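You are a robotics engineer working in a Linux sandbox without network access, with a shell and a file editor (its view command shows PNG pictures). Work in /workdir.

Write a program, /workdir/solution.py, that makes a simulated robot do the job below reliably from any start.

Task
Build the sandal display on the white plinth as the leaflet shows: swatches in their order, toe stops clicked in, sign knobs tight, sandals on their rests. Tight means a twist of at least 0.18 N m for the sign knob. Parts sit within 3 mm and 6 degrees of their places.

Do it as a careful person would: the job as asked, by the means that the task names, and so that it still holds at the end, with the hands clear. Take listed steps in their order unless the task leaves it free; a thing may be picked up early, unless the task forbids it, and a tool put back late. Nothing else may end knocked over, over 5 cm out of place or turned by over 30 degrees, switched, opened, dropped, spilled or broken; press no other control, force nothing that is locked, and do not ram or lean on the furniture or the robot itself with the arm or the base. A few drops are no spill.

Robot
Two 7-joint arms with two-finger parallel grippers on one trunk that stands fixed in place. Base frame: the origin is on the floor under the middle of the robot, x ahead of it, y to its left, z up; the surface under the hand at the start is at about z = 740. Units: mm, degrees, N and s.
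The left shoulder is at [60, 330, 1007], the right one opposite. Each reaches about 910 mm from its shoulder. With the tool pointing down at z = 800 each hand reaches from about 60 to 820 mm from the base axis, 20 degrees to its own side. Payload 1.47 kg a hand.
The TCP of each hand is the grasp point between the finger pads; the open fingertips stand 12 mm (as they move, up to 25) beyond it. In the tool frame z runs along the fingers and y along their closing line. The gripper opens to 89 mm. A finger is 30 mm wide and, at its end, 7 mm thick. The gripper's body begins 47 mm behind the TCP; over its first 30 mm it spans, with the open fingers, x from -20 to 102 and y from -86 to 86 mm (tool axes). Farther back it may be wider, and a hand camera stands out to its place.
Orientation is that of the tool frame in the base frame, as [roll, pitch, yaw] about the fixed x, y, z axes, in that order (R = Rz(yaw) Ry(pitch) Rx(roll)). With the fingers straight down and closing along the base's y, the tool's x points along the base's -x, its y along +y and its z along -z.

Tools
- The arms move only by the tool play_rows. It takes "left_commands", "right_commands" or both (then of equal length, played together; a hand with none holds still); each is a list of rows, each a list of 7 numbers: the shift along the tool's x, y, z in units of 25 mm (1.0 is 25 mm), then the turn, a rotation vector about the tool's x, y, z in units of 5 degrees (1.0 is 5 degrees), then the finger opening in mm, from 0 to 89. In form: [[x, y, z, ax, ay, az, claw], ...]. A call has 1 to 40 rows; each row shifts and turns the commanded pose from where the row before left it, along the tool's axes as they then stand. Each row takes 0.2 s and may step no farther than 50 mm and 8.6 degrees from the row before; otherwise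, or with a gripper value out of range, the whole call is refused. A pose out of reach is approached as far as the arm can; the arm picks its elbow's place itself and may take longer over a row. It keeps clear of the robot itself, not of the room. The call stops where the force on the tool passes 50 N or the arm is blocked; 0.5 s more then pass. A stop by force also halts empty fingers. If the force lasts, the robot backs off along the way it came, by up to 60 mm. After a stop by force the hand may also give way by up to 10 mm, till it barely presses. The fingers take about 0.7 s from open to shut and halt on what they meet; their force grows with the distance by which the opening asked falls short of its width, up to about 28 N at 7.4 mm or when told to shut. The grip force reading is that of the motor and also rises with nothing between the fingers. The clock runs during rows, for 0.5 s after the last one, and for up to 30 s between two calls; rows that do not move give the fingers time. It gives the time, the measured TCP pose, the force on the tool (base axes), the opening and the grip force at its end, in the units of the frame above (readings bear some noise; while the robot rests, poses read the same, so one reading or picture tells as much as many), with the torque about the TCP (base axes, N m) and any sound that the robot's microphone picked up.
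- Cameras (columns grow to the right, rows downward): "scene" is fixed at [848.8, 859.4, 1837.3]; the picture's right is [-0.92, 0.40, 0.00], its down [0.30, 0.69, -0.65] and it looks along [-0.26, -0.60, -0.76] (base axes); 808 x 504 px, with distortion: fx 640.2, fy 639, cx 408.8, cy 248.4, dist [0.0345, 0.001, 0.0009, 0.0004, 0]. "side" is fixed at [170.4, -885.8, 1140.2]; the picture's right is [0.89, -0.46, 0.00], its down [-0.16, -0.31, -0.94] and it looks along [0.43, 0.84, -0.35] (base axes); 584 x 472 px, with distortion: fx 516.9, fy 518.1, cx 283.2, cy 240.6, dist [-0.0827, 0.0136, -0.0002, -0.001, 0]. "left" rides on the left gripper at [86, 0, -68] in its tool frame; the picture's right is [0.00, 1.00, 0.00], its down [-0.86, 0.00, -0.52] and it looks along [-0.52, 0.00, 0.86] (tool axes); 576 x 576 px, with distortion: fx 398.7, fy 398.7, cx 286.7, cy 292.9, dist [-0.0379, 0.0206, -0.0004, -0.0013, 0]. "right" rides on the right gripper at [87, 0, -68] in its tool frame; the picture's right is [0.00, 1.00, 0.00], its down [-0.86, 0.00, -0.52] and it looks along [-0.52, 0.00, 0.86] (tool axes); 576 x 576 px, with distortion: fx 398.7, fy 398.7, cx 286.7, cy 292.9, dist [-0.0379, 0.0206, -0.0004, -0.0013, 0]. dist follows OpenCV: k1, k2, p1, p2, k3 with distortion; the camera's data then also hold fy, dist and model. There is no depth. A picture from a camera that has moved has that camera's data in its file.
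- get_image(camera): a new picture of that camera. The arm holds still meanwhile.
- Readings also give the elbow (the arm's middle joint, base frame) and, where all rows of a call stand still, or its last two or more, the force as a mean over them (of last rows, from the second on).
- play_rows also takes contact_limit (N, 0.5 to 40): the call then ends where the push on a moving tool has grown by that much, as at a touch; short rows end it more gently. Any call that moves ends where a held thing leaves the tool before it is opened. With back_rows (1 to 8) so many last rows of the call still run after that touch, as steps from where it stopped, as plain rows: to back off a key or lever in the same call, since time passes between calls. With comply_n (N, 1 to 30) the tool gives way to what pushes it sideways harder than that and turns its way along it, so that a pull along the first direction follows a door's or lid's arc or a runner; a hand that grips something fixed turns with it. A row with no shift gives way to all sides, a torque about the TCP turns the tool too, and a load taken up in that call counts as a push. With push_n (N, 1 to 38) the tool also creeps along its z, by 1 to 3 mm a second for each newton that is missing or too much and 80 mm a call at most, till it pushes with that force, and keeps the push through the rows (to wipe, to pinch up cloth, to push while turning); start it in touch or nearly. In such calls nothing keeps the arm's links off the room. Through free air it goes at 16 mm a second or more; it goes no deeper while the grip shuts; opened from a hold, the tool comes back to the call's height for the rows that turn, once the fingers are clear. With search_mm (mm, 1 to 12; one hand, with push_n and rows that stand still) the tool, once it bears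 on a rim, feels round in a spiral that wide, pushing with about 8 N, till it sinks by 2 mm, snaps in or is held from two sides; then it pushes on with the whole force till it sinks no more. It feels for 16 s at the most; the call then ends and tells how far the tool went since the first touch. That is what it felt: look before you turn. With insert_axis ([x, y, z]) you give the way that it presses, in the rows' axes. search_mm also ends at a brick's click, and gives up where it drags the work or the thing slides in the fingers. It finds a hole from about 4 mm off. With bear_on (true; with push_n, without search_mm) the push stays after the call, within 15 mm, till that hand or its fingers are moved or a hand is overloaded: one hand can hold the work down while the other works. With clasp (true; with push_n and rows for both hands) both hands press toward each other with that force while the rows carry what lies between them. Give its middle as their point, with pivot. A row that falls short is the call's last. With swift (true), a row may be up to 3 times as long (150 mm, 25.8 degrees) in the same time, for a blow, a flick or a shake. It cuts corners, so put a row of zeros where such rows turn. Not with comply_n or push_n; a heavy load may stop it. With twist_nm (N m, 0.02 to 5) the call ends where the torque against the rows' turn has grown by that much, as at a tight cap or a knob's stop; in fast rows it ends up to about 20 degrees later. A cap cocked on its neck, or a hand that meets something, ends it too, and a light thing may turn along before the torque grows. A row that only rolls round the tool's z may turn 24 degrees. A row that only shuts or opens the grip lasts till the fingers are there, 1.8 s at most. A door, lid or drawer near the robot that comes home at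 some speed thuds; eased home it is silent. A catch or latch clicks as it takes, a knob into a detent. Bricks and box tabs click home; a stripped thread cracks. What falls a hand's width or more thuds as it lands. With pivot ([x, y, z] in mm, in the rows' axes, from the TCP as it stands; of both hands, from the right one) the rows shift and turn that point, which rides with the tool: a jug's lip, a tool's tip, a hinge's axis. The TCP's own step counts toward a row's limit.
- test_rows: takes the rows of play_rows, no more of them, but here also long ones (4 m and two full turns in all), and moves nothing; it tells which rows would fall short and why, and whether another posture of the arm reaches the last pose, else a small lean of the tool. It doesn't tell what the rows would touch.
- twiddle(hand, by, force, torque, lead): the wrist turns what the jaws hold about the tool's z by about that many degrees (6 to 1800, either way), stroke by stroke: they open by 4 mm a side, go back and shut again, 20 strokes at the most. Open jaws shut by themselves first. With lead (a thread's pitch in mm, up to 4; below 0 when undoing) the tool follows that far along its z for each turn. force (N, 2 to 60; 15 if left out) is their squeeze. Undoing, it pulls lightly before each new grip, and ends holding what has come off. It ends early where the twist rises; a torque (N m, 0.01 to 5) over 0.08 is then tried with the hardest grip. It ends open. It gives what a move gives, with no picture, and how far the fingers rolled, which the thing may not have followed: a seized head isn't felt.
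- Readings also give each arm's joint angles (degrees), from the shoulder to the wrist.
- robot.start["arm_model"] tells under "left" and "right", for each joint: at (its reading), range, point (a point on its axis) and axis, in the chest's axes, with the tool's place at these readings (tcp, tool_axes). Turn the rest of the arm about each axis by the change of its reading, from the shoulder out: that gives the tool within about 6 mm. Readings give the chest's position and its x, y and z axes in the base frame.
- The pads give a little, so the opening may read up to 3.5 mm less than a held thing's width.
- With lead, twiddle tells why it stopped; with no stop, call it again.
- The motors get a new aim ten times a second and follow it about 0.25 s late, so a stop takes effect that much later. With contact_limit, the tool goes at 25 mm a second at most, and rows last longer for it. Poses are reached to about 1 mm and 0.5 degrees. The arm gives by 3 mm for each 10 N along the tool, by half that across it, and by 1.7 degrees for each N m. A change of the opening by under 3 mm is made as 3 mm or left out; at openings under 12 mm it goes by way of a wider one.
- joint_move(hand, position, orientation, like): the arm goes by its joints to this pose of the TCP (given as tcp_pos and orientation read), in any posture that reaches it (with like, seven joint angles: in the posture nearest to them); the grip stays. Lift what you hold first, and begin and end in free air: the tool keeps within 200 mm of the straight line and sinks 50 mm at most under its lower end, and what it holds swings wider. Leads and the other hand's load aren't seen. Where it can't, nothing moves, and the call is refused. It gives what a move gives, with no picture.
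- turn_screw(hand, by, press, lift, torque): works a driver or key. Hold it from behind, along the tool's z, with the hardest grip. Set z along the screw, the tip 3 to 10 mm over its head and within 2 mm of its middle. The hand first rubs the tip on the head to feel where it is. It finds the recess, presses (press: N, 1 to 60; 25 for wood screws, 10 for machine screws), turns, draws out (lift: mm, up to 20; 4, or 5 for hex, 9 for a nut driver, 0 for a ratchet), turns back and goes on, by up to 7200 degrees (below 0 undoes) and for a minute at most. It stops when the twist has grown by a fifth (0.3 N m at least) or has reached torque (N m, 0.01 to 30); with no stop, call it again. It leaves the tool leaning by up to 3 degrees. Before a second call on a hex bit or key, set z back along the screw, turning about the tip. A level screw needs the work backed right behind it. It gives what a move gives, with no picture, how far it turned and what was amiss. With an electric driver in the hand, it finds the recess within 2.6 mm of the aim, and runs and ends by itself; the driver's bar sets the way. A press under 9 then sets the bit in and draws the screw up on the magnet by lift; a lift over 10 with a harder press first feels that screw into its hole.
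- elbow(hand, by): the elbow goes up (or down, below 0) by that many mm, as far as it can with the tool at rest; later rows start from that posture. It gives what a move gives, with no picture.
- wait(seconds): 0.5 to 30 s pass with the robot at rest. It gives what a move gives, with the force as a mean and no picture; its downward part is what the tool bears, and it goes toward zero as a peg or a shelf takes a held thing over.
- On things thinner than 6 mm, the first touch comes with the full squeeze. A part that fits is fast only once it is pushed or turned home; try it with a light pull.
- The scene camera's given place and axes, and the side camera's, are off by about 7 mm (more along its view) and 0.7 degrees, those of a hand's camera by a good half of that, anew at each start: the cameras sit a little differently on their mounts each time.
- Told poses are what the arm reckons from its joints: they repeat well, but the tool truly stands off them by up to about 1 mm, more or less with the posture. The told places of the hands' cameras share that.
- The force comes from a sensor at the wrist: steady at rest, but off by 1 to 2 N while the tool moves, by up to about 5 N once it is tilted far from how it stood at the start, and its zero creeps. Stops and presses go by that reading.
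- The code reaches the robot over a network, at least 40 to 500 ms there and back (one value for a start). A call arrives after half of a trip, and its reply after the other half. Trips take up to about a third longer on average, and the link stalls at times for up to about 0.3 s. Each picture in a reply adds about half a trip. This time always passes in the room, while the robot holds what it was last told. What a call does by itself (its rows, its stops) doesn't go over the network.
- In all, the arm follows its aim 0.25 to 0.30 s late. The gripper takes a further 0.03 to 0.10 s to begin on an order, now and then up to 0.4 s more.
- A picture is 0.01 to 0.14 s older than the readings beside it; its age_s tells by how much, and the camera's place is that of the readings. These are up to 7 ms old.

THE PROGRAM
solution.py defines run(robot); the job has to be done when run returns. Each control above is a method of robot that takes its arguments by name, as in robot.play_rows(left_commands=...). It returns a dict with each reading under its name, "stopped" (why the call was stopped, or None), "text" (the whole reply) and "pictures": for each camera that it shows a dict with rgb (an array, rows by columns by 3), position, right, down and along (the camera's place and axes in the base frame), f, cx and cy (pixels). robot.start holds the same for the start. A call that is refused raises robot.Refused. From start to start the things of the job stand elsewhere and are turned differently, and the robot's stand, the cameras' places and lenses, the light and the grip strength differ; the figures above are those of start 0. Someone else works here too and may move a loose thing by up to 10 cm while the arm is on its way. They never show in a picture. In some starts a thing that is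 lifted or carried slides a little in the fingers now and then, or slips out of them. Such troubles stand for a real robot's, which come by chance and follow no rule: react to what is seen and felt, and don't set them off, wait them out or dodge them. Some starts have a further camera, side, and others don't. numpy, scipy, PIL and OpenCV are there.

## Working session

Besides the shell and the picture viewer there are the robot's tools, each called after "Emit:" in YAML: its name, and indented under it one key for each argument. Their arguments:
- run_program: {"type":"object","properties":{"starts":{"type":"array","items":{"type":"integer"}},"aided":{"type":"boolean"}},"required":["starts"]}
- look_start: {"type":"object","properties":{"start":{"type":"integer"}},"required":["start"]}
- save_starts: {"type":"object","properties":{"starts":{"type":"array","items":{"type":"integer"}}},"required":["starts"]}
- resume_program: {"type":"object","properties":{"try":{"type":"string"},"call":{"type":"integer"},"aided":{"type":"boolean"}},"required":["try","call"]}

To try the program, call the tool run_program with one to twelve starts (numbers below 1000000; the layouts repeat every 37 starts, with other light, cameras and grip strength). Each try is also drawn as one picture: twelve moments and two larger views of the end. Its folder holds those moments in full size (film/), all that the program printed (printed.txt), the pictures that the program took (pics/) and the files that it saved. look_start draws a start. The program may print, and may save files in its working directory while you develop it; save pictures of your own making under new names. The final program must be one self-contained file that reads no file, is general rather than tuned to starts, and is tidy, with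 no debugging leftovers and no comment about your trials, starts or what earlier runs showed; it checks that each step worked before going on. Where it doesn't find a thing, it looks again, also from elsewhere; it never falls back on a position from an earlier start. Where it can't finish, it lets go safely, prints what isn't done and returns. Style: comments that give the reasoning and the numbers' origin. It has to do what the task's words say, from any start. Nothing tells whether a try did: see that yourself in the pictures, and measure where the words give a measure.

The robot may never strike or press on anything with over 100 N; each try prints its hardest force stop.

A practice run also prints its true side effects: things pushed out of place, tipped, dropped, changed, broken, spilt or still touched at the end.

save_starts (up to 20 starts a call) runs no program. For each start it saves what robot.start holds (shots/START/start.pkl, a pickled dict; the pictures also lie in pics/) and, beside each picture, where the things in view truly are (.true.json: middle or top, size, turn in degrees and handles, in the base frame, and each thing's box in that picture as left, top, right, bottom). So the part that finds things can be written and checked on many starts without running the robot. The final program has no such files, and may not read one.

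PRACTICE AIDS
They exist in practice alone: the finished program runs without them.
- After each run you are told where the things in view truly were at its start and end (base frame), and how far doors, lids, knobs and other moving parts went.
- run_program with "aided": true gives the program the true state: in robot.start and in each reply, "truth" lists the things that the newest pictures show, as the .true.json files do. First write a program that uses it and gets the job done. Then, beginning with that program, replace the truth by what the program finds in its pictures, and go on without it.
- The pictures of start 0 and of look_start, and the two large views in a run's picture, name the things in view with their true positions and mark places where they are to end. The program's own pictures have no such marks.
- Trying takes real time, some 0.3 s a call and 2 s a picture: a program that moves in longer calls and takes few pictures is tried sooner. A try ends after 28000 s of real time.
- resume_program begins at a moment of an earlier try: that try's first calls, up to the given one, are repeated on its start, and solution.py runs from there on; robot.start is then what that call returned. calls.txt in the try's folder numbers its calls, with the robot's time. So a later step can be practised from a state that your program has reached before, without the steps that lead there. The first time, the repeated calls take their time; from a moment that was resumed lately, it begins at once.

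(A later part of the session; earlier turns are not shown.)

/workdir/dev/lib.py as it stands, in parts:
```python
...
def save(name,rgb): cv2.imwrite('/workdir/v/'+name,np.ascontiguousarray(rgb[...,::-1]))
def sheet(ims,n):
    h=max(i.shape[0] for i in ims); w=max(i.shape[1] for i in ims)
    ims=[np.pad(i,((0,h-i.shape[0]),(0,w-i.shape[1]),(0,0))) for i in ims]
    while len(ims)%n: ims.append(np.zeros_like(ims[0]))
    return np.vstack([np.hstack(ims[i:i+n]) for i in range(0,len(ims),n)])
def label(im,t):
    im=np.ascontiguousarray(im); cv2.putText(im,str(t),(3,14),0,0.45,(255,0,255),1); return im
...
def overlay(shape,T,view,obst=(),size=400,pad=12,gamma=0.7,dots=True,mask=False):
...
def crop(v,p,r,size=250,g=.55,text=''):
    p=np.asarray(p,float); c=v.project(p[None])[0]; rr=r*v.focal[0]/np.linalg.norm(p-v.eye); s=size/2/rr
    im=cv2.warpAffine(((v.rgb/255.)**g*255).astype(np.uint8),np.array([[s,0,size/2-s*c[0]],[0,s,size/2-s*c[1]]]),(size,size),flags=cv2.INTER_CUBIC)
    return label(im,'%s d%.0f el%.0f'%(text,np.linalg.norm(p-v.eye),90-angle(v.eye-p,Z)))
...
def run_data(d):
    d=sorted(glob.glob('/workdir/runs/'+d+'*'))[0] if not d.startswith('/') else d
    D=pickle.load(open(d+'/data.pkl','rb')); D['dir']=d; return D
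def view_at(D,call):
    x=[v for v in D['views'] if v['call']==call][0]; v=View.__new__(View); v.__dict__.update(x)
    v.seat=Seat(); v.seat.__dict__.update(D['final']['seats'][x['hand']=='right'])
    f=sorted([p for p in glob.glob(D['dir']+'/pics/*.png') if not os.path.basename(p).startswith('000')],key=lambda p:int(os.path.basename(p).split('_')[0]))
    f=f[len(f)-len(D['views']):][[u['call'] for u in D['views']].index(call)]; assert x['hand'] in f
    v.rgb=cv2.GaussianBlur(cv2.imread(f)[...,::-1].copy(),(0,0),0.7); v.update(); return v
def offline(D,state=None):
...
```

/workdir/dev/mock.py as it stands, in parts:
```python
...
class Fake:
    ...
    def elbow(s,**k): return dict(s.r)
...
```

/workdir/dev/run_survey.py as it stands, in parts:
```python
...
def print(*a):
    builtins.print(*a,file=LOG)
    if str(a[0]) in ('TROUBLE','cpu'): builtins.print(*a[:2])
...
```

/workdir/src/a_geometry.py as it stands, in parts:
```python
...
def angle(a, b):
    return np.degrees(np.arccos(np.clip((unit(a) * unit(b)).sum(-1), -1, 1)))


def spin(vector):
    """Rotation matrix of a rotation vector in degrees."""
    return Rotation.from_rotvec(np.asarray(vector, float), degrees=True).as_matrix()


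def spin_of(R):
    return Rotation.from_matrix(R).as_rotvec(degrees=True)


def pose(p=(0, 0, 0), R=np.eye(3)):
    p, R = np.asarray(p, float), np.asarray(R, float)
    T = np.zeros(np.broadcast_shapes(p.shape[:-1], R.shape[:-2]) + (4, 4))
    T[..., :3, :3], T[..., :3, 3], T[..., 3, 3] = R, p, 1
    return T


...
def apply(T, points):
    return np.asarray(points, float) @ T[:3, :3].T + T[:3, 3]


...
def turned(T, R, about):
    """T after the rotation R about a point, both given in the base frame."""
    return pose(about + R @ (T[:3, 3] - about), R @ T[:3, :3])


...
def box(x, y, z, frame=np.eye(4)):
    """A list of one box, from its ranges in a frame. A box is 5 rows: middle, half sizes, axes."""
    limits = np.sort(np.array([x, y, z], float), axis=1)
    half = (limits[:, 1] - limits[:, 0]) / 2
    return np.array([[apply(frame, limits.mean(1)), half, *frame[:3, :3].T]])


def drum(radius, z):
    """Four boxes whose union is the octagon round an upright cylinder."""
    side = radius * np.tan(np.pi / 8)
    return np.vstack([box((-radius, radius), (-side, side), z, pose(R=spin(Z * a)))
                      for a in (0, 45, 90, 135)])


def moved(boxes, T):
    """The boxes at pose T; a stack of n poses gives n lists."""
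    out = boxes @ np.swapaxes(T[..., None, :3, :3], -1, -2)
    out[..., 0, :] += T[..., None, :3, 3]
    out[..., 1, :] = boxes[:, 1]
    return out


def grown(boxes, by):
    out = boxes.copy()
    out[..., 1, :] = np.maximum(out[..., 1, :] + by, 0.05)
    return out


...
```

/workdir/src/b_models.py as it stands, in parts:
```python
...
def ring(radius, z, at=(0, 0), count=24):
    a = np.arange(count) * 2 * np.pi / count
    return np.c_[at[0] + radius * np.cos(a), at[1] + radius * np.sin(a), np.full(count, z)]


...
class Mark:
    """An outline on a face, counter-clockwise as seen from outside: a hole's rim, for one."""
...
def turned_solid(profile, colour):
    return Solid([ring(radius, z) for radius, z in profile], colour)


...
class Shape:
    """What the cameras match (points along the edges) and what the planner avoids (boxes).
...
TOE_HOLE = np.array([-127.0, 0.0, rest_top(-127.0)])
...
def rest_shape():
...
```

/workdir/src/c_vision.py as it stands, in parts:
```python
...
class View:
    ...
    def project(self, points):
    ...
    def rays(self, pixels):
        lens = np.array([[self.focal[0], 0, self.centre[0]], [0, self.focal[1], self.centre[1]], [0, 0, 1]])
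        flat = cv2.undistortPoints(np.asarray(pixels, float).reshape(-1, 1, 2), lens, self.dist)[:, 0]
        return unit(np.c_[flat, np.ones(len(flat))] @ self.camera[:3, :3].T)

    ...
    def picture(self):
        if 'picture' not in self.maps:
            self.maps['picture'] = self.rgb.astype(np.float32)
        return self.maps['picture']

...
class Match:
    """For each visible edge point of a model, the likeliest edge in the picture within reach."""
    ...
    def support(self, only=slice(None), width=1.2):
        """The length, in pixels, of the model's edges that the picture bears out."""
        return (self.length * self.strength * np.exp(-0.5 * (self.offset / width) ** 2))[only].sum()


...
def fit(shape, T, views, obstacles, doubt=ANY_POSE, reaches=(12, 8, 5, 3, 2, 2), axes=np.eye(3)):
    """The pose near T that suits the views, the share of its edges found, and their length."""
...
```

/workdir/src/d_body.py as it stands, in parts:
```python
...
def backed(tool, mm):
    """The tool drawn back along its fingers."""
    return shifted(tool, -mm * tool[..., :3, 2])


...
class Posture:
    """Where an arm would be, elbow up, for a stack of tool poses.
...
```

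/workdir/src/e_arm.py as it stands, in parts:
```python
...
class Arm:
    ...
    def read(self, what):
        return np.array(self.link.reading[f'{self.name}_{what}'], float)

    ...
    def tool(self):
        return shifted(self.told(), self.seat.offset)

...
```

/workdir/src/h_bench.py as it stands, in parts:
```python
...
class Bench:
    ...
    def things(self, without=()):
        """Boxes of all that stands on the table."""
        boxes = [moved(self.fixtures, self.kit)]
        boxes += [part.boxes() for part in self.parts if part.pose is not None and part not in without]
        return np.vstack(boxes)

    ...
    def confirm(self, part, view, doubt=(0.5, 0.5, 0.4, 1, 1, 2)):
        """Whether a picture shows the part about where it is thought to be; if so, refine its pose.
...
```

View /workdir/v/s.png

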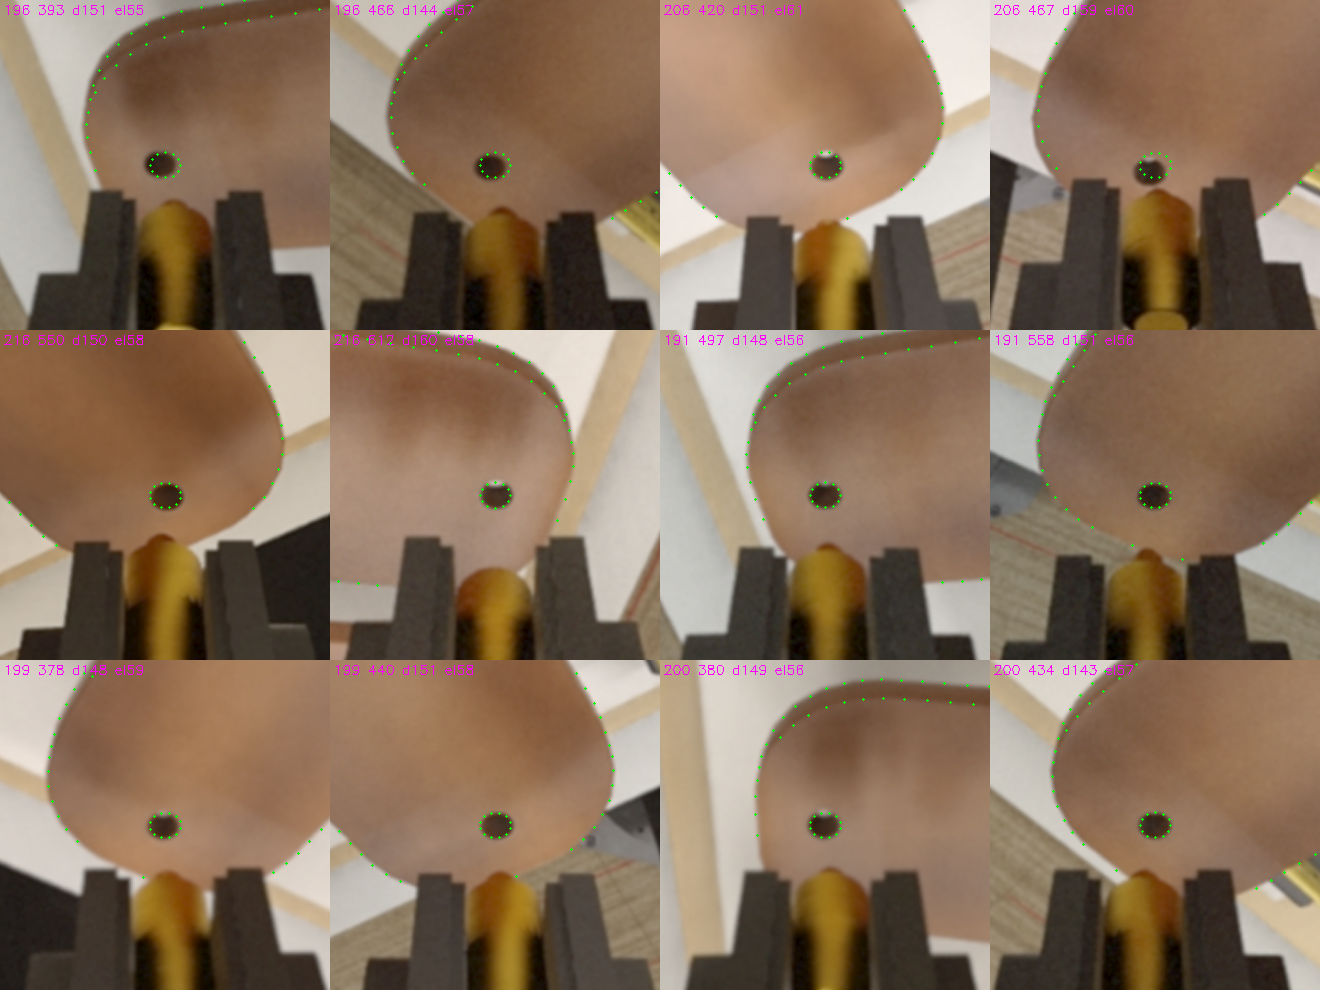

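```bash
cd /workdir; cat > /tmp/a3.py <<'E'
exec(open('/workdir/dev/lib.py').read())
import re
def shp(colour,top=False):
    profile = [(6.35, 0), (6.35, 21.5), (5.6, 23.3), (4, 24)] if not top else [(6.35,0),(6.35,22.3),(top,24)]
    return Shape([turned_solid(profile, colour), turned_solid([(2.2, -8.5), (2.9, -6), (2.9, 0)], colour)]+([Mark(ring(top,24),None)] if 0 else []),
                 np.vstack([drum(6.35, (0, 24)), box((-3, 3), (-3, 3), (-8.5, 0))]), spacing=1.5)
shapes=[shp('brass'),shp(None)]
ims=[]
for r in ('027_start196','027_start206','027_start216','027_start191','027_start199','027_start200'):
    D=run_data(r)
    for step,side in ((12,1),(13,-1)):
      b=offline(D,step); base=b.rests[side]; part=b.stops[side]; c0=D['states'][step]['call']
      calls=[c for c,n,t,_ in D['shows'] if n==part.name and t.startswith('confirm') and c>c0][:2]
      for kind,c in zip(('rack','seat'),calls):
        v=view_at(D,c)
        if kind=='seat':
            h=[x for x in D['views'] if 'held' in x and x['held'][0]==part.name and x['call']<c]
            if not h: continue
            T=backed(v.tool,-45)@h[-1]['held'][1]
        else: T=part.pose
        out=[]
        for s in shapes:
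            P,share,length=fit(s,T,[v],b.things([part]),(0.5, 0.5, 0.4, 1, 1, 2),(12, 8, 5, 3, 2, 2))
            P2,share2,_=fit(s,T,[v],b.things([part]),(2,2,.3,4,4,1),(8, 5, 3, 2, 2))
            out.append('%.2f %s | %.2f %s t%.0f'%(share,(P-T)[:3,3].round(1),share2,(P2-T)[:3,3].round(1),angle(P2[:3,2],Z)))
        print(r[-3:],c,kind,'   ||   '.join(out))
        ims.append(label(np.hstack([crop(v,apply(T,(0,0,10)),20,160,.7),overlay(s,P,v,b.things([part]),160,14)]),''))
save('s.png',sheet(ims[:24],4))
E
python /tmp/a3.py
```

```text
196 386 rack 0.56 [-0.4  0.   0. ] | 0.60 [-0.6 -0.7  0. ] t2   ||   0.75 [-0.5 -0.3  0.1] | 0.79 [-0.6 -0.8  0. ] t3
196 401 seat 0.05 [-0.8  0.3 -0. ] | 0.36 [-0.6  2.7 -0. ] t6   ||   0.47 [-1.   1.7 -0.5] | 0.46 [-1.   2.6 -0.1] t2
196 459 rack 0.48 [ 0.8 -0.2 -0.3] | 0.59 [ 0.8 -0.3 -0. ] t4   ||   0.62 [ 0.8 -0.3 -0.2] | 0.77 [ 0.7 -0.4 -0. ] t5
196 474 seat 0.01 [-0. -0.  0.] | 0.01 [-0.7 -0.4  0. ] t4   ||   0.14 [-0.5 -0.3  0.2] | 0.20 [-1.4 -2.2  0. ] t2
206 410 rack 0.59 [-0.7 -0.1  0.1] | 0.61 [-1.   0.1  0. ] t2   ||   0.72 [-0.7 -0.1  0.1] | 0.79 [-1.1  0.1  0. ] t4
206 428 seat 0.45 [ 0.1 -0.9 -0.3] | 0.48 [-0.3 -0.7 -0.1] t3   ||   0.71 [-0.2 -0.8 -0.3] | 0.77 [-0.4 -0.7 -0.1] t3
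206 460 rack 0.65 [ 0.5 -0.2 -0.2] | 0.68 [ 0.5 -0.4 -0. ] t4   ||   0.71 [ 0.5 -0.3 -0.2] | 0.77 [ 0.5 -0.4 -0. ] t4
206 475 seat 0.01 [ 0.  0. -0.] | 0.01 [ 0.3 -0.1 -0. ] t5   ||   0.13 [ 0.2 -0.1 -0.1] | 0.20 [ 0.9 -2.1  0. ] t8
216 543 rack 0.57 [ 1.6  1.5 -0.3] | 0.64 [ 1.9  1.6 -0. ] t2   ||   0.70 [ 1.7  1.5 -0.3] | 0.78 [ 1.9  1.6 -0. ] t4
216 558 seat 0.45 [ 0.3 -0.9 -0.4] | 0.47 [ 0.2 -0.8 -0. ] t3   ||   0.73 [-0.  -0.8 -0.4] | 0.79 [-0.1 -0.8 -0.1] t3
216 593 rack 0.27 [-1.9  0.2 -0.2] | 0.67 [-2.6  1.5 -0. ] t4   ||   0.32 [-1.9  0.4 -0.3] | 0.77 [-2.6  1.5 -0. ] t5
191 490 rack 0.63 [ 0.8 -0.3 -0.1] | 0.71 [ 0.7 -0.6  0. ] t4   ||   0.71 [ 0.8 -0.3 -0.1] | 0.80 [ 0.8 -0.7  0. ] t4
191 505 seat 0.35 [ 0.4  0.5 -0.3] | 0.46 [ 0.6  0.7 -0. ] t6   ||   0.68 [ 0.4  0.6 -0.3] | 0.76 [ 0.5  0.6 -0. ] t6
191 549 rack 0.64 [-0.1 -0.6  0.1] | 0.66 [-0.6 -0.9 -0. ] t2   ||   0.76 [-0.3 -0.7  0.1] | 0.78 [-0.6 -0.9 -0. ] t2
191 566 seat 0.29 [ 0.2  0.9 -0.3] | 0.42 [ 0.8  1.2 -0.1] t3   ||   0.62 [ 0.4  1.  -0.3] | 0.76 [ 0.5  1.  -0.1] t3
199 371 rack 0.62 [-0.1 -0.5  0.1] | 0.63 [-0.4 -0.6 -0. ] t2   ||   0.71 [-0.2 -0.5  0.1] | 0.75 [-0.4 -0.7  0. ] t4
199 383 seat 0.34 [ 0.8  0.3 -0.4] | 0.43 [ 0.9  0.3 -0.1] t3   ||   0.62 [ 0.7  0.3 -0.4] | 0.75 [ 0.7  0.2 -0.1] t2
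199 433 rack 0.44 [ 1.2 -0.7 -0.5] | 0.69 [ 1.9 -1.  -0. ] t3   ||   0.40 [ 0.8 -0.5 -0.3] | 0.71 [ 1.9 -1.  -0. ] t3
199 448 seat 0.28 [-0.2 -1.1 -0.1] | 0.45 [ 0.5 -1.3 -0.1] t3   ||   0.59 [ 0.1 -1.2 -0.2] | 0.78 [ 0.2 -1.2 -0.1] t3
200 374 rack 0.58 [-0.6 -0.  -0.1] | 0.64 [-0.6 -0.2  0. ] t3   ||   0.71 [-0.6  0.  -0.1] | 0.77 [-0.6 -0.2  0. ] t3
200 388 seat 0.24 [-0.1  0.1 -0.1] | 0.44 [ 0.1  2.1 -0. ] t6   ||   0.50 [-0.   0.7 -0.2] | 0.63 [ 0.   2.2 -0. ] t6
200 427 rack 0.53 [ 1.4  0.1 -0.4] | 0.63 [ 1.6  0.2 -0. ] t4   ||   0.61 [ 1.4  0.1 -0.4] | 0.78 [ 1.6  0.2 -0. ] t5
200 442 seat 0.28 [ 0.4  1.2 -0.5] | 0.43 [ 0.7  1.7 -0.1] t4   ||   0.65 [ 0.5  1.4 -0.6] | 0.79 [ 0.6  1.5 -0.1] t4
```

View /workdir/v/s.png

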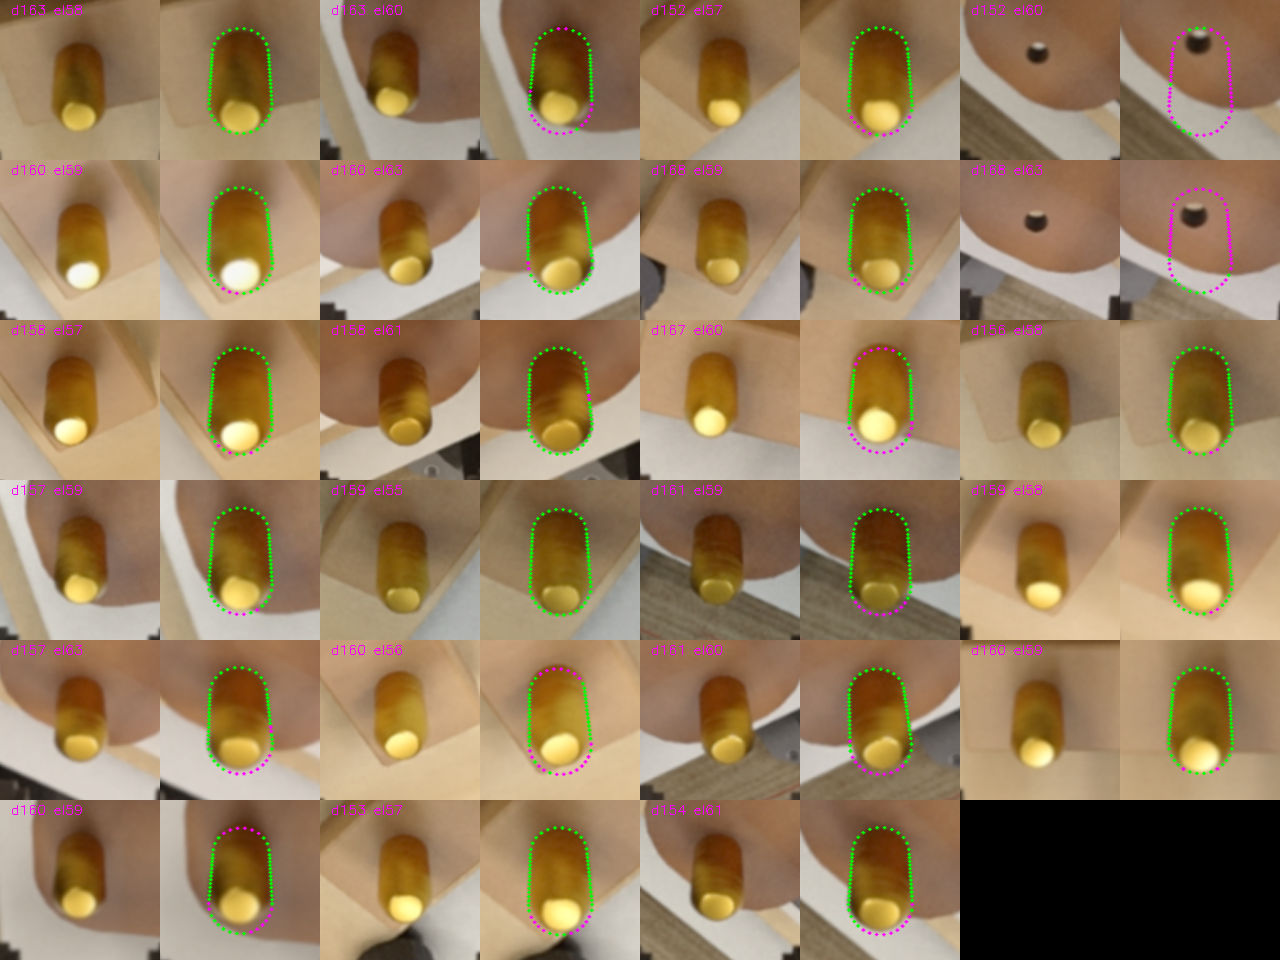

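```bash
cd /workdir; cat > /tmp/a4.py <<'E'
exec(open('/workdir/dev/lib.py').read())
def shp(r,h,q):
    a=np.radians([0,35,65,90]); profile=[(r,0)]+[(r-q+q*np.cos(t),h-q+q*np.sin(t)) for t in a]
    return Shape([turned_solid(profile, None), turned_solid([(2.2, -8.5), (2.9, -6), (2.9, 0)], None)],
                 np.vstack([drum(6.35, (0, 24)), box((-3, 3), (-3, 3), (-8.5, 0))]), spacing=1.5)
cases=[]
for r in ('027_start196','027_start206','027_start216','027_start191','027_start199','027_start200'):
    D=run_data(r)
    for step,side in ((12,1),(13,-1)):
        b=offline(D,step); part=b.stops[side]; c0=D['states'][step]['call']
        c=[c for c,n,t,_ in D['shows'] if n==part.name and t.startswith('confirm') and c>c0][0]
        cases.append((view_at(D,c),part.pose,b.things([part]),b.kit))
for r in (6.2,6.4,6.6):
  for h in (21,22,23,24):
    for q in (1,2.5,4):
        s=shp(r,h,q); res=[]
        for v,T,th,kit in cases:
            P=fit(s,T,[v],th,(3,3,.1,.1,.1,.1),(8,5,3,2,2))[0]; m=Match(s,P,v,grown(th,-.8),2); res.append(m.support(width=.5)/m.length.sum())
        print(r,h,q,round(np.mean(res),3),end=' | ')
    print()
E
python /tmp/a4.py
```

```text
6.2 21 1 0.612 | 6.2 21 2.5 0.509 | 6.2 21 4 0.487 | 
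6.2 22 1 0.621 | 6.2 22 2.5 0.585 | 6.2 22 4 0.501 | 
6.2 23 1 0.537 | 6.2 23 2.5 0.625 | 6.2 23 4 0.564 | 
6.2 24 1 0.507 | 6.2 24 2.5 0.557 | 6.2 24 4 0.614 | 
6.4 21 1 0.77 | 6.4 21 2.5 0.712 | 6.4 21 4 0.638 | 
6.4 22 1 0.651 | 6.4 22 2.5 0.778 | 6.4 22 4 0.684 | 
6.4 23 1 0.586 | 6.4 23 2.5 0.683 | 6.4 23 4 0.761 | 
6.4 24 1 0.57 | 6.4 24 2.5 0.607 | 6.4 24 4 0.717 | 
6.6 21 1 0.567 | 6.6 21 2.5 0.681 | 6.6 21 4 0.585 | 
6.6 22 1 0.514 | 6.6 22 2.5 0.599 | 6.6 22 4 0.674 | 
6.6 23 1 0.482 | 6.6 23 2.5 0.518 | 6.6 23 4 0.633 | 
6.6 24 1 0.492 | 6.6 24 2.5 0.481 | 6.6 24 4 0.543 | 
```

```bash
cd /workdir; cat /tmp/fk.py; cat > /tmp/ik.py <<'E'
exec(open('/workdir/dev/lib.py').read())
D=run_data('029_start196'); M=D['moves']; S=D['start']
print(S['arm_model']['right'])
print(len(M)); print([ (c,n,a) for c,n,a,r in M if n=='elbow'][:12])
E
python /tmp/ik.py
```

```text
exec(open('/workdir/dev/lib.py').read())
def fk(model,q,chest=(0,0,1007.)):
    pts=np.array(model['point'],float); ax=np.array(model['axis'],float); T=np.eye(4); P=[];A=[]
    for k in range(7):
        p=apply(T,pts[k]); a=T[:3,:3]@ax[k]; P.append(p+chest); A.append(a)
        T=turned(T,spin(a*(q[k]-model['at'][k])),p)
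    return np.array(P),np.array(A),apply(T,model['tcp'])+chest
{'at': [-11.99, -18.45, -32.23, 117.98, -9.9, 78.03, 139.11], 'range': [[-175.0, 175.0], [-116.0, 118.0], [-175.0, 175.0], [-3.0, 181.0], [-175.0, 175.0], [-95.0, 178.0], [-175.0, 175.0]], 'point': [[60.0, -330.0, 0.0], [60.0, -330.0, 0.0], [-30.7, -310.7, 277.9], [4.7, -346.9, 292.0], [261.7, -586.2, 295.2], [261.7, -586.2, 295.2], [319.1, -635.7, 198.1]], 'axis': [[0.0, 0.0, 1.0], [0.2078, 0.9782, 0.0], [-0.3096, 0.0658, 0.9486], [0.6706, 0.7224, 0.1688], [0.7406, -0.6388, -0.2087], [0.6532, 0.7572, 0.0006], [-0.0006, 0.0013, -1.0]], 'slides': [False, False, False, False, False, False, False], 'tcp': [319.1, -635.5, 48.3], 'tool_axes': [[-1.0, -0.0019, 0.0006], [-0.0019, 1.0, 0.0013], [-0.0006, 0.0013, -1.0]]}
520
[(320, 'elbow', {'hand': 'right', 'by': 37.89682941060346}), (350, 'elbow', {'hand': 'right', 'by': 21.76254446706571}), (627, 'elbow', {'hand': 'right', 'by': 25.912813123387423})]
```

```bash
cd /workdir; cat > /tmp/ik.py <<'E'
exec(open('/workdir/dev/lib.py').read())
D=run_data('029_start196'); M=D['moves']; S=D['start']
def chain(model,q):
    pts=np.array(model['point'],float); ax=np.array(model['axis'],float); T=np.eye(4); P=[];A=[]
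    for k in range(7):
        p=apply(T,pts[k]); a=T[:3,:3]@ax[k]; P.append(p); A.append(a)
        T=turned(T,spin(a*(q[k]-model['at'][k])),p)
    return np.array(P),np.array(A),T@pose(model['tcp'],Rotation.from_matrix(np.array(model['tool_axes']).T).as_matrix())
def sim(model,q,rows,W,null=0,sub=3):
    q=np.array(q,float); T=chain(model,q)[2]; mid=np.mean(model['range'],1)
    for r in rows:
        if not np.any(r[:6]): continue
        T0=T
        for s in range(1,sub+1):
            T=T0@pose(np.array(r[:3])*25*s/sub,spin(np.array(r[3:6])*5*s/sub))
            for it in range(2):
                P,A,C=chain(model,q); J=np.r_[np.cross(A,C[:3,3]-P).T,A.T]
                e=np.r_[T[:3,3]-C[:3,3],np.radians(spin_of(T[:3,:3]@C[:3,:3].T))]
                q+=np.degrees(W*(np.linalg.pinv(J*W)@e))
    return q
cases=[]
for (c0,n0,a0,r0),(c,n,a,r) in zip(M,M[1:]):
    for h in ('left','right'):
        rows=a.get(h+'_commands')
        if rows and not r['stopped'] and np.abs(np.array(rows)[:,:6]).sum()>8: cases.append((c,h,r0[h+'_joint angles'],rows,r[h+'_joint angles'],r[h+'_elbow']))
print(len(cases))
for c,h,q0,rows,q1,el in cases[:45]:
    m=S['arm_model'][h]; q=sim(m,q0,rows,np.ones(7)); P=chain(m,q)[0]; P1=chain(m,q1)[0]
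    print(c,h,len(rows),np.round(q1),'err',np.round(q-q1),'elbow',np.round(P[3]-P1[3]),'wrist',np.round(np.linalg.norm(P[5]-P1[5])))
E
python /tmp/ik.py
```

```text
46
82 right 13 [ -6.  45.   2.  74.  -1.  61. -10.] err [ 0.  0.  0. -0. -0.  0.  0.] elbow [ 0.  0. -0.] wrist 1.0
85 right 16 [ -18.   42.   22.   75.  -16.   66. -111.] err [-0. -0.  0.  0. -0. -0.  0.] elbow [-0. -1.  0.] wrist 2.0
88 right 13 [-18.  17.  16. 109.  -6.  54. -50.] err [ 2. -0. -2. -0.  1.  0. -1.] elbow [ 0.  2. -0.] wrist 1.0
89 right 10 [-16.  -4.  11. 135.   1.  49.  11.] err [-1. -0.  1.  0.  0. -0. -0.] elbow [-0.  0.  0.] wrist 0.0
90 right 10 [-12.  16.   7. 110.  -2.  54.  78.] err [-1. -0.  1.  0. -0. -0.  0.] elbow [-1. -1.  0.] wrist 1.0
91 right 10 [ -5.  38.  -2.  76.   1.  66. 142.] err [ 1. -0. -2.  1.  1. -0. -1.] elbow [-0.  3.  1.] wrist 2.0
95 right 19 [ -8.  -1.   9. 132. -12.  53.  46.] err [-2.  0.  2. -0.  0.  0.  0.] elbow [ 0.  0. -0.] wrist 1.0
96 right 16 [  0.  60.  17.  40. -32.  91. -60.] err [ 0. -0. -1.  1.  1. -0. -0.] elbow [-1.  1.  2.] wrist 1.0
101 right 16 [-20.  33.  18.  91. -11.  48.  -3.] err [ 1. -0. -1.  0.  1. -0. -1.] elbow [0. 2. 0.] wrist 0.0
108 right 19 [ 24.  52.  18.  69. -22.  53.  31.] err [-0. -0.  1.  0. -1.  0.  0.] elbow [ 1. -1.  0.] wrist 1.0
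177 right 16 [  8.   1. -25. 146. -87.  24. 120.] err [-0. -1.  0.  0. -1.  0.  1.] elbow [-3. -0.  0.] wrist 2.0
181 right 10 [-26.  31.  -5.  98.  13.  70.  20.] err [-0. -0.  1. -0. -1.  0.  0.] elbow [-0. -1.  0.] wrist 1.0
192 right 22 [30. 51.  9. 66. -8. 62. 85.] err [-1.  0.  2. -0. -1.  1.  0.] elbow [ 2. -2. -2.] wrist 1.0
263 right 14 [ 17.  50. -21.  71. -27.  65. 105.] err [-0.  0.  0. -0. -0.  0. -0.] elbow [ 0. -0. -0.] wrist 1.0
266 right 19 [-14.  49. -17.  63.  34.  75.  74.] err [-0. -0. -0.  0.  0. -0.  0.] elbow [-1.  0.  1.] wrist 1.0
271 right 15 [-12.  47. -10.  59.  18.  74.  18.] err [ 0. -0. -1.  0.  1. -0. -1.] elbow [-0.  1.  0.] wrist 1.0
272 right 10 [-11.  50.  -2.  54.   3.  76. -34.] err [ 0.  0. -0. -0.  0.  0. -0.] elbow [ 0.  1. -0.] wrist 1.0
280 right 21 [34. 44.  6. 79. -5. 57. 26.] err [ 0. -0. -1.  0.  0. -0. -0.] elbow [-1.  1.  0.] wrist 3.0
292 right 14 [ 10.  48. -14.  78.  -3.  39.  41.] err [-0. -0.  0.  0.  0.  0. -0.] elbow [-0. -0.  0.] wrist 1.0
295 right 13 [ -2.  48.   2.  76. -21.  42. -38.] err [ 0. -0. -0.  0. -0.  0.  0.] elbow [-0.  0.  0.] wrist 0.0
296 right 13 [ -11.   50.   17.   74.  -36.   47. -118.] err [-0. -0.  0.  0. -0. -0.  0.] elbow [-0. -1.  0.] wrist 2.0
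300 right 12 [ -7.  49.   8.  74. -20.  43. -56.] err [-0.  0.  0. -0. -0.  0.  0.] elbow [ 0. -0. -0.] wrist 0.0
301 right 11 [-1. 50. -2. 73. -1. 41.  4.] err [ 0.  0.  0. -0. -0. -0.  0.] elbow [ 0.  0. -0.] wrist 1.0
307 right 20 [ 44.  30.  -0. 106. -18.  35.  57.] err [ 0.  0. -0. -0.  0.  0. -0.] elbow [ 0.  1. -1.] wrist 1.0
319 right 12 [-42.  48.  47. 108. -12.   8. -43.] err [-0.  0.  0.  0. -1.  0.  0.] elbow [-0. -2. -2.] wrist 2.0
323 right 17 [  15.   47.   -4.   74.  -20.   52. -103.] err [ 1. -0. -1.  0.  1. -1. -1.] elbow [-1.  3.  0.] wrist 2.0
327 right 7 [   5.   48.    5.   71.  -13.   54. -136.] err [-1. -0.  2. -0. -2.  0.  1.] elbow [ 0. -4.  0.] wrist 3.0
333 right 19 [ 34.  29.  15. 106. -24.  46. -87.] err [-0.  0.  0. -0. -0.  0.  0.] elbow [ 1.  0. -1.] wrist 1.0
343 right 14 [  11.  -10.   -6.  148.   26.   30. -122.] err [ 1. -0. -1.  0. -1. -0.  1.] elbow [-1. -1. -0.] wrist 1.0
344 right 10 [ -22.   42.  -24.   79.   56.   81. -122.] err [-1. -0.  1. -0. -1. -0.  0.] elbow [-1. -1. -0.] wrist 1.0
348 right 13 [ -8.  50. -34.  74.  55.  78. -34.] err [ 0. -0. -0. -0. -0.  0. -0.] elbow [0. 0. 0.] wrist 1.0
349 right 12 [ -3.  58. -45.  62.  54.  86.  47.] err [-0.  0.  0. -1. -0.  0.  0.] elbow [ 0. -2. -1.] wrist 1.0
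362 right 27 [ 31.  19. -11. 120.   6.  42.  91.] err [ 0. -0. -0.  0. -0. -0. -0.] elbow [-1.  0.  0.] wrist 2.0
453 right 13 [ -1. -28. -34. 117. -15.  87. 127.] err [ 1. -1. -1.  0. -1.  0.  1.] elbow [-4. -3. -2.] wrist 2.0
456 left 13 [  4.   0.  -8. 138.   0.  46.  87.] err [ 2. -0. -1.  0. -0. -0.  0.] elbow [-0. -0.  0.] wrist 1.0
463 left 16 [ 43.  41.  11.  78.  -7.  62. 144.] err [-0.  1.  1. -1. -1.  1.  1.] elbow [ 2. -1. -3.] wrist 3.0
536 left 22 [ -7.  32. -13.  96.  38.  68.  52.] err [ 0.  0. -0. -0.  0.  0.  0.] elbow [ 1. -0. -1.] wrist 1.0
542 left 21 [ 20.  30.   4. 101.  39.  44.  86.] err [ 1. -0. -1. -0.  0.  0.  0.] elbow [-1. -1.  0.] wrist 1.0
604 left 16 [-15. -25. -24. 117. -10.  86. 129.] err [ 1. -0. -1. -0. -0.  0.  0.] elbow [-1.  2. -0.] wrist 2.0
607 right 14 [ 18.  25. -20. 105. -27.  55. 106.] err [-0. -0.  0. -0. -0.  0. -0.] elbow [ 0. -0.  0.] wrist 1.0
614 right 17 [ 39.  41.  -7.  73. -21.  84. 128.] err [ 0. -0. -0.  0.  0. -0. -0.] elbow [-1. -0.  1.] wrist 2.0
626 right 22 [ 16. -36. -44. 116. -24.  91. 140.] err [ 0. -0. -0.  0. -0.  0.  0.] elbow [-2. -1. -1.] wrist 1.0
630 left 13 [  6. -17. -18. 113.  -5.  82.  73.] err [ 2.  0. -2. -0. -1.  0.  0.] elbow [ 1.  3. -0.] wrist 2.0
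631 left 12 [ 17.   8. -12.  87.   2.  82.   5.] err [ 1. -0. -1.  0.  0.  0.  0.] elbow [-1. -1.  0.] wrist 1.0
632 left 8 [ 20.  18. -14. 116.   6.  42.   3.] err [-3. -0.  3. -0. -1. -0.  0.] elbow [ 1.  5. -0.] wrist 2.0
```

```bash
cd /workdir; cat >> /tmp/ik.py <<'E'
print()
for (c0,n0,a0,r0),(c,n,a,r) in zip(M,M[1:]):
    if n=='elbow':
        h=a['hand']; m=S['arm_model'][h]
        for rr in (r0,r):
            P,A,T=chain(m,rr[h+'_joint angles']); po=Posture(np.array(m['point'][0]),T[None])
            print(c,round(a['by']),np.round(rr[h+'_joint angles']),'elbow - model',np.round(P[3]-po.elbow[0]),'wrist',np.round(P[5]-po.wrist[0]),'bend',po.bend.round(),np.array(rr[h+'_tcp_pos']))
dev=[]
for c,n,a,r in M:
    for h in ('left','right'):
        if h+'_commands' in a:
            m=S['arm_model'][h]; P,A,T=chain(m,r[h+'_joint angles']); po=Posture(np.array(m['point'][0]),T[None]); dev.append((np.linalg.norm(P[3]-po.elbow[0]),np.linalg.norm(P[5]-po.wrist[0])))
print(np.percentile(dev,[50,75,90,99],axis=0))
E
python /tmp/ik.py | tail -12; grep -h -A1 "elbow" runs/027_start196/calls.txt | head -20; grep -h '> elbow' runs/02[67]*/log.txt | cut -c1-200 | head
```

```text
632 left 8 [ 20.  18. -14. 116.   6.  42.   3.] err [-3. -0.  3. -0. -1. -0.  0.] elbow [ 1.  5. -0.] wrist 2.0

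320 38 [-42.  48.  47. 108. -12.   8. -43.] elbow - model [  -6. -135.  -43.] wrist [-10. -38. -27.] bend [26.] [ 725.3 -284.6  818.8]
320 38 [-24.  39.  30. 105.  43.  13. -84.] elbow - model [  0. -64. -11.] wrist [3. 3. 3.] bend [26.] [ 725.4 -284.8  818.2]
350 22 [ -3.  58. -45.  62.  54.  86.  47.] elbow - model [ 36.  64. -27.] wrist [12. 14.  5.] bend [75.] [ 671.  -549.3  837.2]
350 22 [-12.  53. -24.  63.  38.  79.  53.] elbow - model [20. 37. -9.] wrist [ 7. 10.  3.] bend [76.] [ 670.8 -549.2  838.1]
627 26 [ 16. -36. -44. 116. -24.  91. 140.] elbow - model [ -81. -119.  -31.] wrist [-18. -26.  -0.] bend [89.] [ 309.6 -590.5 1096.4]
627 26 [ -5. -27. -31. 117. -14.  87. 130.] elbow - model [-52. -63. -10.] wrist [-11. -14.  -0.] bend [89.] [ 310.1 -590.1 1095.9]
[[13.08  5.22]
 [20.54  9.32]
 [34.4  11.95]
 [66.97 19.4 ]]
14 21.0 s elbow
15 21.2 s get_image
--
50 77.6 s elbow
51 77.8 s get_image
--
382 671.0 s elbow
383 671.2 s test_rows
--
452 778.0 s elbow
453 778.3 s test_rows
--
571 945.5 s elbow
572 945.7 s test_rows
--
837 1344.0 s elbow
838 1344.2 s get_image
--
847 1362.7 s elbow
848 1363.0 s test_rows
 274  414     > elbow  ['left hand out of reach, approached as far as the arm can: row 1']
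 304  456     > elbow  ['left hand out of reach, approached as far as the arm can: row 1']
 107  212     > elbow  ['hardest press of base, trunk or arm so far: 52 N']
 113  225     > elbow  ['hardest press of base, trunk or arm so far: 52 N']
 115  230     > elbow  ['hardest press of base, trunk or arm so far: 52 N']
 127  249     > elbow  ['hardest press of base, trunk or arm so far: 52 N']
 206  408     > elbow  ['right hand out of reach, approached as far as the arm can: row 1', 'hardest press of base, trunk or arm so far: 52 N']
 230  443     > elbow  ['hardest press of base, trunk or arm so far: 52 N']
 250  473     > elbow  ['right hand out of reach, approached as far as the arm can: row 1', 'hardest press of base, trunk or arm so far: 52 N']
 262  493     > elbow  ['right hand out of reach, approached as far as the arm can: row 1', 'hardest press of base, trunk or arm so far: 52 N']
```

```bash
cd /workdir; cat /tmp/ed.py; cat dev/mock.py; cat dev/mockall.sh; grep -h "confirm" -B1 runs/027_*/log.txt | grep -A1 "seated" | grep confirm | awk '{n=""; for(i=4;i<=NF;i++){ if($i ~ /^[0-9]\.[0-9]+$/){print n, $i; break}; n=$i}}' | sort | awk '{a[$1]=a[$1]" "$2} END{for(k in a) print k, a[k]}'
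```

```text
import sys
def sub(f,a,b,n=1):
    p='/workdir/'+f; s=open(p).read()
    if s.count(a)<1 or (n==1 and s.count(a)!=1): print('!! %s: %d matches for %r'%(f,s.count(a),a[:70])); return
    open(p,'w').write(s.replace(a,b))
def between(f,a,b,new):
    "replace from the start of a up to (not including) b"
    p='/workdir/'+f; s=open(p).read(); i=s.index(a); j=s.index(b,i+1) if b else len(s)
    open(p,'w').write(s[:i]+new+s[j:])
B,C,Dd,Ee,F,H,I,J=['src/'+x+'.py' for x in 'b_models c_vision d_body e_arm f_parts h_bench i_porter j_builder'.split()]
"kinematic mock: runs the planner over the saved layouts without the simulator"
exec(open('/workdir/dev/lib.py').read())
import time,traceback
VERB=os.environ.get('V')
def log(*a):
    if VERB or a[0] in ('TROUBLE','stroke','  click poses'): print('   ',*a)
class Refused(Exception): pass
class Fake:
    Refused=Refused
    def __init__(s,n):
        s.start=pickle.load(open(f'/workdir/shots/{n}/start.pkl','rb')); s.r=dict(s.start); s.t=0; s.calls=0
    def setup(s,b): s.arms={a.name:a for a in b.arms}; s.T={a.name:a.told() for a in b.arms}; s.b=b
    def walk(s,h,rows):
        T=s.T[h]; out=[]
        for r in rows:
            T=T@pose(np.array(r[:3])*25,spin(np.array(r[3:6])*5)); out.append(T)
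        return np.array(out)
    def test_rows(s,**k):
        (key,rows),=k.items(); h=key.split('_')[0]; s.calls+=1
        if len(rows)>40: raise Refused('long')
        P=Posture(s.arms[h].shoulder,s.walk(h,rows))
        return dict(text='ok' if np.isfinite(P.strain()).all() else 'fall short')
    def play_rows(s,**k):
        s.calls+=1; n=0; s.r['text']=''; s.r['stopped']=None
        if len([h for h in s.T if h+'_commands' in k])==2:
            assert len(k['left_commands'])==len(k['right_commands']); s.r['text']='heard: snap'
        for h in s.T:
            rows=k.get(h+'_commands')
            if rows is None: continue
            R=np.array(rows); f=3 if k.get('swift') else 1
            assert 1<=len(rows)<=40 and np.linalg.norm(R[:,:3],axis=1).max()<=2*f and np.linalg.norm(R[:,3:6],axis=1).max()<=1.72*f,(R,)
            T=s.T[h]=s.walk(h,rows)[-1]; a=s.arms[h]; P=Posture(a.shoulder,T[None]); n=len(rows)
            j=list(s.r[h+'_joint angles']); j[6]=P.roll[0]*a.roll_sign
            s.r.update({h+'_tcp_pos':T[:3,3].tolist(),h+'_orientation':Rotation.from_matrix(T[:3,:3]).as_euler('xyz',degrees=True).tolist(),h+'_joint angles':j,h+'_elbow':P.elbow[0].tolist(),h+'_gripper_width':rows[-1][6] or (a.span if a.part else 27 if s.knob else 0)})
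        s.t+=0.2*n+0.8; return dict(s.r)
    def elbow(s,**k): return dict(s.r)
    knob=False
Arm.holds=lambda s:True
Bench.snap=lambda s,a:type('V',(),dict(others=np.zeros((0,5,3)),tool=a.tool(),camera=a.tool()@CAMERA))()
Bench.confirm=lambda s,*a:True
Porter.check_hold=lambda s,*a:None
def _loc(s,p): v=[]; s.close_look(p,v); s.close_look(p,v); p.sure=True
Bench.locate=_loc
def _t(s,p):
    a,T,st=s.stroke_for(p); p.pose=shifted(p.pose,Z*-6)
Builder.tighten=_t
def layout(n,f,b):
    T={}
    for x in glob.glob(f'/workdir/shots/{n}/pics/*.true.json'):
        for t in json.load(open(x))['things']: T[(t['name'],tuple(t['centre']))]=t
    T=list(T.values()); sp=[t for t in T if t['name']=='sign pole' and t['centre'][1]>0][0]
    b.kit=pose((sp['centre'][0]-75,sp['centre'][1]-410,765)); b.unseen=b.unseen[:0]; b.order=list(PRINTED)
    b.leaflet=grown(moved(leaflet_shape().boxes,pose((240,48,-25))),5)
    b.ticket.pose=b.kit@pose((-143.3,407,-13),spin(Y*3))
    for side in SIDES:
        b.posts[side].pose=b.kit@pose((20,side*RACK_Y,-14)); b.poles[side].pose=b.kit@pose((75,side*RACK_Y,-14)); b.stops[side].pose=b.kit@pose((-35,side*RACK_Y,6))
        b.rests[side].pose=b.kit@pose((-9.5,side*325,-3.4),spin(Y*-3)); b.knobs[side].pose=b.kit@pose((-190,side*350,-25))
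    for p in b.parts: p.sure=p.pose is not None
    def put(p,t,yaw,tilt=np.eye(3)): p.pose=levelled(pose(t['centre'],tilt@spin(Z*yaw))@pose(-p.shape.middle),p)
    for t in T:
        k=apply(inverse(b.kit),t['centre']); out=X*np.sign(k[0]) if abs(k[0]-10)-179>abs(k[1])-439 else Y*np.sign(k[1])
        if 'swatch' in t['name']:
            p=b.swatches[t['name'].split()[0]]; put(p,t,0,spin(np.cross(Z,out)*t['tilt']))
            low=apply(p.pose,p.shape.vertices)[:,2].min(); p.pose[2,3]+=max(0,740-low)
        if 'holder' in t['name']:
            b.holder.pose=pose(t['centre'],spin(Z*(t['yaw']+90))@spin(Y*t['tilt']))@pose(-b.holder.shape.middle)
        if 'sandal' in t['name']: put(b.sandals[int(np.sign(k[1]))],t,t['yaw']+180)
        if t['name']=='display sign': b.sign.pose=pose(t['centre'],spin(Z*(t['yaw']+90))@spin(Y*t['tilt']))@pose(-b.sign.shape.middle)
    for k,p in enumerate(b.parts):
        if p.pose is None: print('   unseen',p.name); p.pose=b.kit@pose((120+3*k,-200-9*k,-16))
for n in map(int,sys.argv[1:] if 'NOMAIN' not in globals() else []):
    f=Fake(n); b=Builder(f); f.setup(b); layout(n,f,b); t0=time.time(); picks=[]
    pk=b.pick
    def pick(e): picks.append(e.part.name.split()[-2][:2]+e.part.name.split()[-1][:2]+e.arm.name[0].upper() if ' ' in e.part.name else e.part.name[:3]); pk(e)
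    b.pick=pick
    for words,work in b.steps()[1:]:
        try: work()
        except Trouble as e: print('   FAILED',words,e)
    print(n,b.kit[:2,3],'cpu %.0f t %.0f calls %d'%(time.time()-t0,f.t,f.calls),len(picks),' '.join(picks),flush=True)
cd /workdir; export OMP_NUM_THREADS=1; (python dev/mock.py $(seq 0 17) > /tmp/m1.txt 2>&1 &  python dev/mock.py $(seq 18 36) > /tmp/m2.txt 2>&1; wait); cat /tmp/m1.txt /tmp/m2.txt | grep -v "TROUBLE\|stroke" | cut -c1-${1:-200} | tail -90; grep -h stroke /tmp/m?.txt | awk '{print $3}' | sort | uniq -c
sandal  0.2 0.49 0.52 0.53 0.54 0.54 0.58
pole  0.52 0.54 0.55 0.57 0.58 0.61 0.63
rest  0.51 0.54 0.64 0.66 0.68 0.73 0.75 0.75 0.76 0.76 0.79 0.82 0.88 0.89
swatch  0.6 0.66 0.67 0.69 0.7 0.71 0.71 0.71 0.72 0.72 0.72 0.72 0.73 0.74 0.74 0.74 0.75 0.75 0.75 0.75 0.75 0.75 0.76 0.76 0.76 0.76 0.76 0.76 0.76 0.76 0.77 0.77 0.77 0.77 0.78 0.78 0.78 0.78 0.79 0.79 0.79 0.83 0.87
knob  0.23 0.45 0.49 0.55 0.59 0.6 0.63 0.64 0.67 0.71
holder  0.69 0.72 0.77 0.77 0.78 0.78 0.79 0.79 0.81 0.81 0.81 0.86
post  0.51 0.58 0.58 0.6 0.6 0.62 0.63 0.63 0.63 0.64 0.65 0.68 0.71 0.82
ticket  0.42 0.48 0.53 0.55 0.56 0.59 0.66
stop  0.12 0.21 0.22 0.24 0.25 0.25 0.26 0.27 0.27 0.28 0.29 0.3 0.32 0.35 0.38 0.42 0.43 0.43 0.44 0.45
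sign  0.72 0.9 0.91
```

```bash
cd /workdir; cat > /tmp/a5.py <<'E'
exec(open('/workdir/dev/lib.py').read())
hole=Shape([Mark(ring(3.1,TOE_HOLE[2],TOE_HOLE,12))],rest_shape().boxes)
for r in ('027_start196','027_start206','027_start216','027_start191','027_start199','027_start200'):
    D=run_data(r)
    for step,side in ((12,1),(13,-1)):
      b=offline(D,step); base=b.rests[side]; part=b.stops[side]; part.pose=None
      for x in [v for v in D['views'] if 'held' in v and v['held'][0]==part.name and v['call']>D['states'][step]['call']][:1]:
        c=x['call']; v=view_at(D,c); T=v.tool@x['held'][1]
        v.others=np.vstack([v.others,moved(part.shape.boxes,T)]); P0=base.pose; out=[]
        for doubt,n,h in ((base.play,1,0),((1.5,1.5,.3,1,.7,5),1,0),((1.5,1.5,.3,1,.7,5),2,0),((1.5,1.5,.3,1,.7,5),1,1)):
            base.pose=P0
            for _ in range(n): b.confirm(base,v,doubt)
            if h: base.pose=fit(hole,base.pose,[v],(),(2,2,.02,.02,.02,.02),(5,3,2,2))[0]
            h1=apply(base.pose,TOE_HOLE)
            uv=v.project(h1[None])[0]; g=v.picture()[...,0]
            ys,xs=np.mgrid[int(uv[1])-22:int(uv[1])+23,int(uv[0])-22:int(uv[0])+23]; w=g[ys,xs]; m=(w<0.6*np.median(w))|(v.picture()[...,2][ys,xs]>1.3*np.median(v.picture()[...,2][ys,xs]))
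            n,lab,st,cen=cv2.connectedComponentsWithStats(m.astype(np.uint8)); k=1+np.argmin(np.linalg.norm(cen[1:]-22,axis=1)+1000*(st[1:,4]<40))
            px=cen[k]+(xs[0,0],ys[0,0]); ray=v.rays(px[None])[0]; hit=v.eye+ray*(h1[2]-v.eye[2])/ray[2]
            out.append('%s z%.1f'%((v.tool[:3,:3].T@(hit-h1))[:2].round(1),(h1-b.kit[:3,3])[2]))
        print(r[-3:],c,' | '.join(out))
E
python /tmp/a5.py
```

```text
196 393 [ 0.4 -1.1] z52.2 | [ 0.1 -0.2] z51.0 | [ 0.1 -0.1] z50.9 | [ 0.1 -0. ] z51.0
196 466 [-0.3 -1.1] z81.4 | [ 0.1 -0.4] z80.7 | [ 0.2 -0.2] z80.2 | [ 0.2 -0. ] z80.7
206 420 [-0.   0.4] z50.3 | [0.1 0.3] z50.1 | [0.2 0.3] z50.0 | [0.4 0.1] z50.1
206 467 [-1.3 -1.1] z80.0 | [ 0.1 -0.3] z80.2 | [ 0.4 -0.2] z80.0 | [0.4 0.1] z80.2
216 550 [-0.3  0.3] z50.8 | [-0.1  0.2] z50.4 | [0.1 0.1] z50.3 | [ 0.1 -0. ] z50.4
216 612 [0.1 0.3] z80.3 | [0.2 0.2] z80.4 | [0.2 0.2] z80.2 | [0.2 0. ] z80.4
191 497 [-0.  -0.2] z50.3 | [-0.  -0.1] z50.4 | [-0.  -0.1] z50.3 | [ 0.1 -0.1] z50.4
191 558 [-0.2 -0.3] z81.0 | [-0.1 -0.2] z80.7 | [ 0.  -0.2] z80.5 | [ 0.1 -0. ] z80.7
199 378 [-0.1 -0.4] z50.5 | [ 0.1 -0.3] z50.5 | [ 0.2 -0.2] z50.2 | [0.2 0. ] z50.5
199 440 [-0.1  0.4] z80.6 | [-0.   0.5] z80.7 | [0.1 0.4] z80.4 | [0. 0.] z80.7
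200 380 [ 0.1 -0.3] z50.2 | [ 0.1 -0.1] z50.2 | [ 0.1 -0.1] z50.1 | [ 0.2 -0. ] z50.2
200 434 [-0.  -0.2] z80.1 | [-0.  -0.2] z80.2 | [-0.  -0.2] z80.1 | [ 0.1 -0. ] z80.2
```

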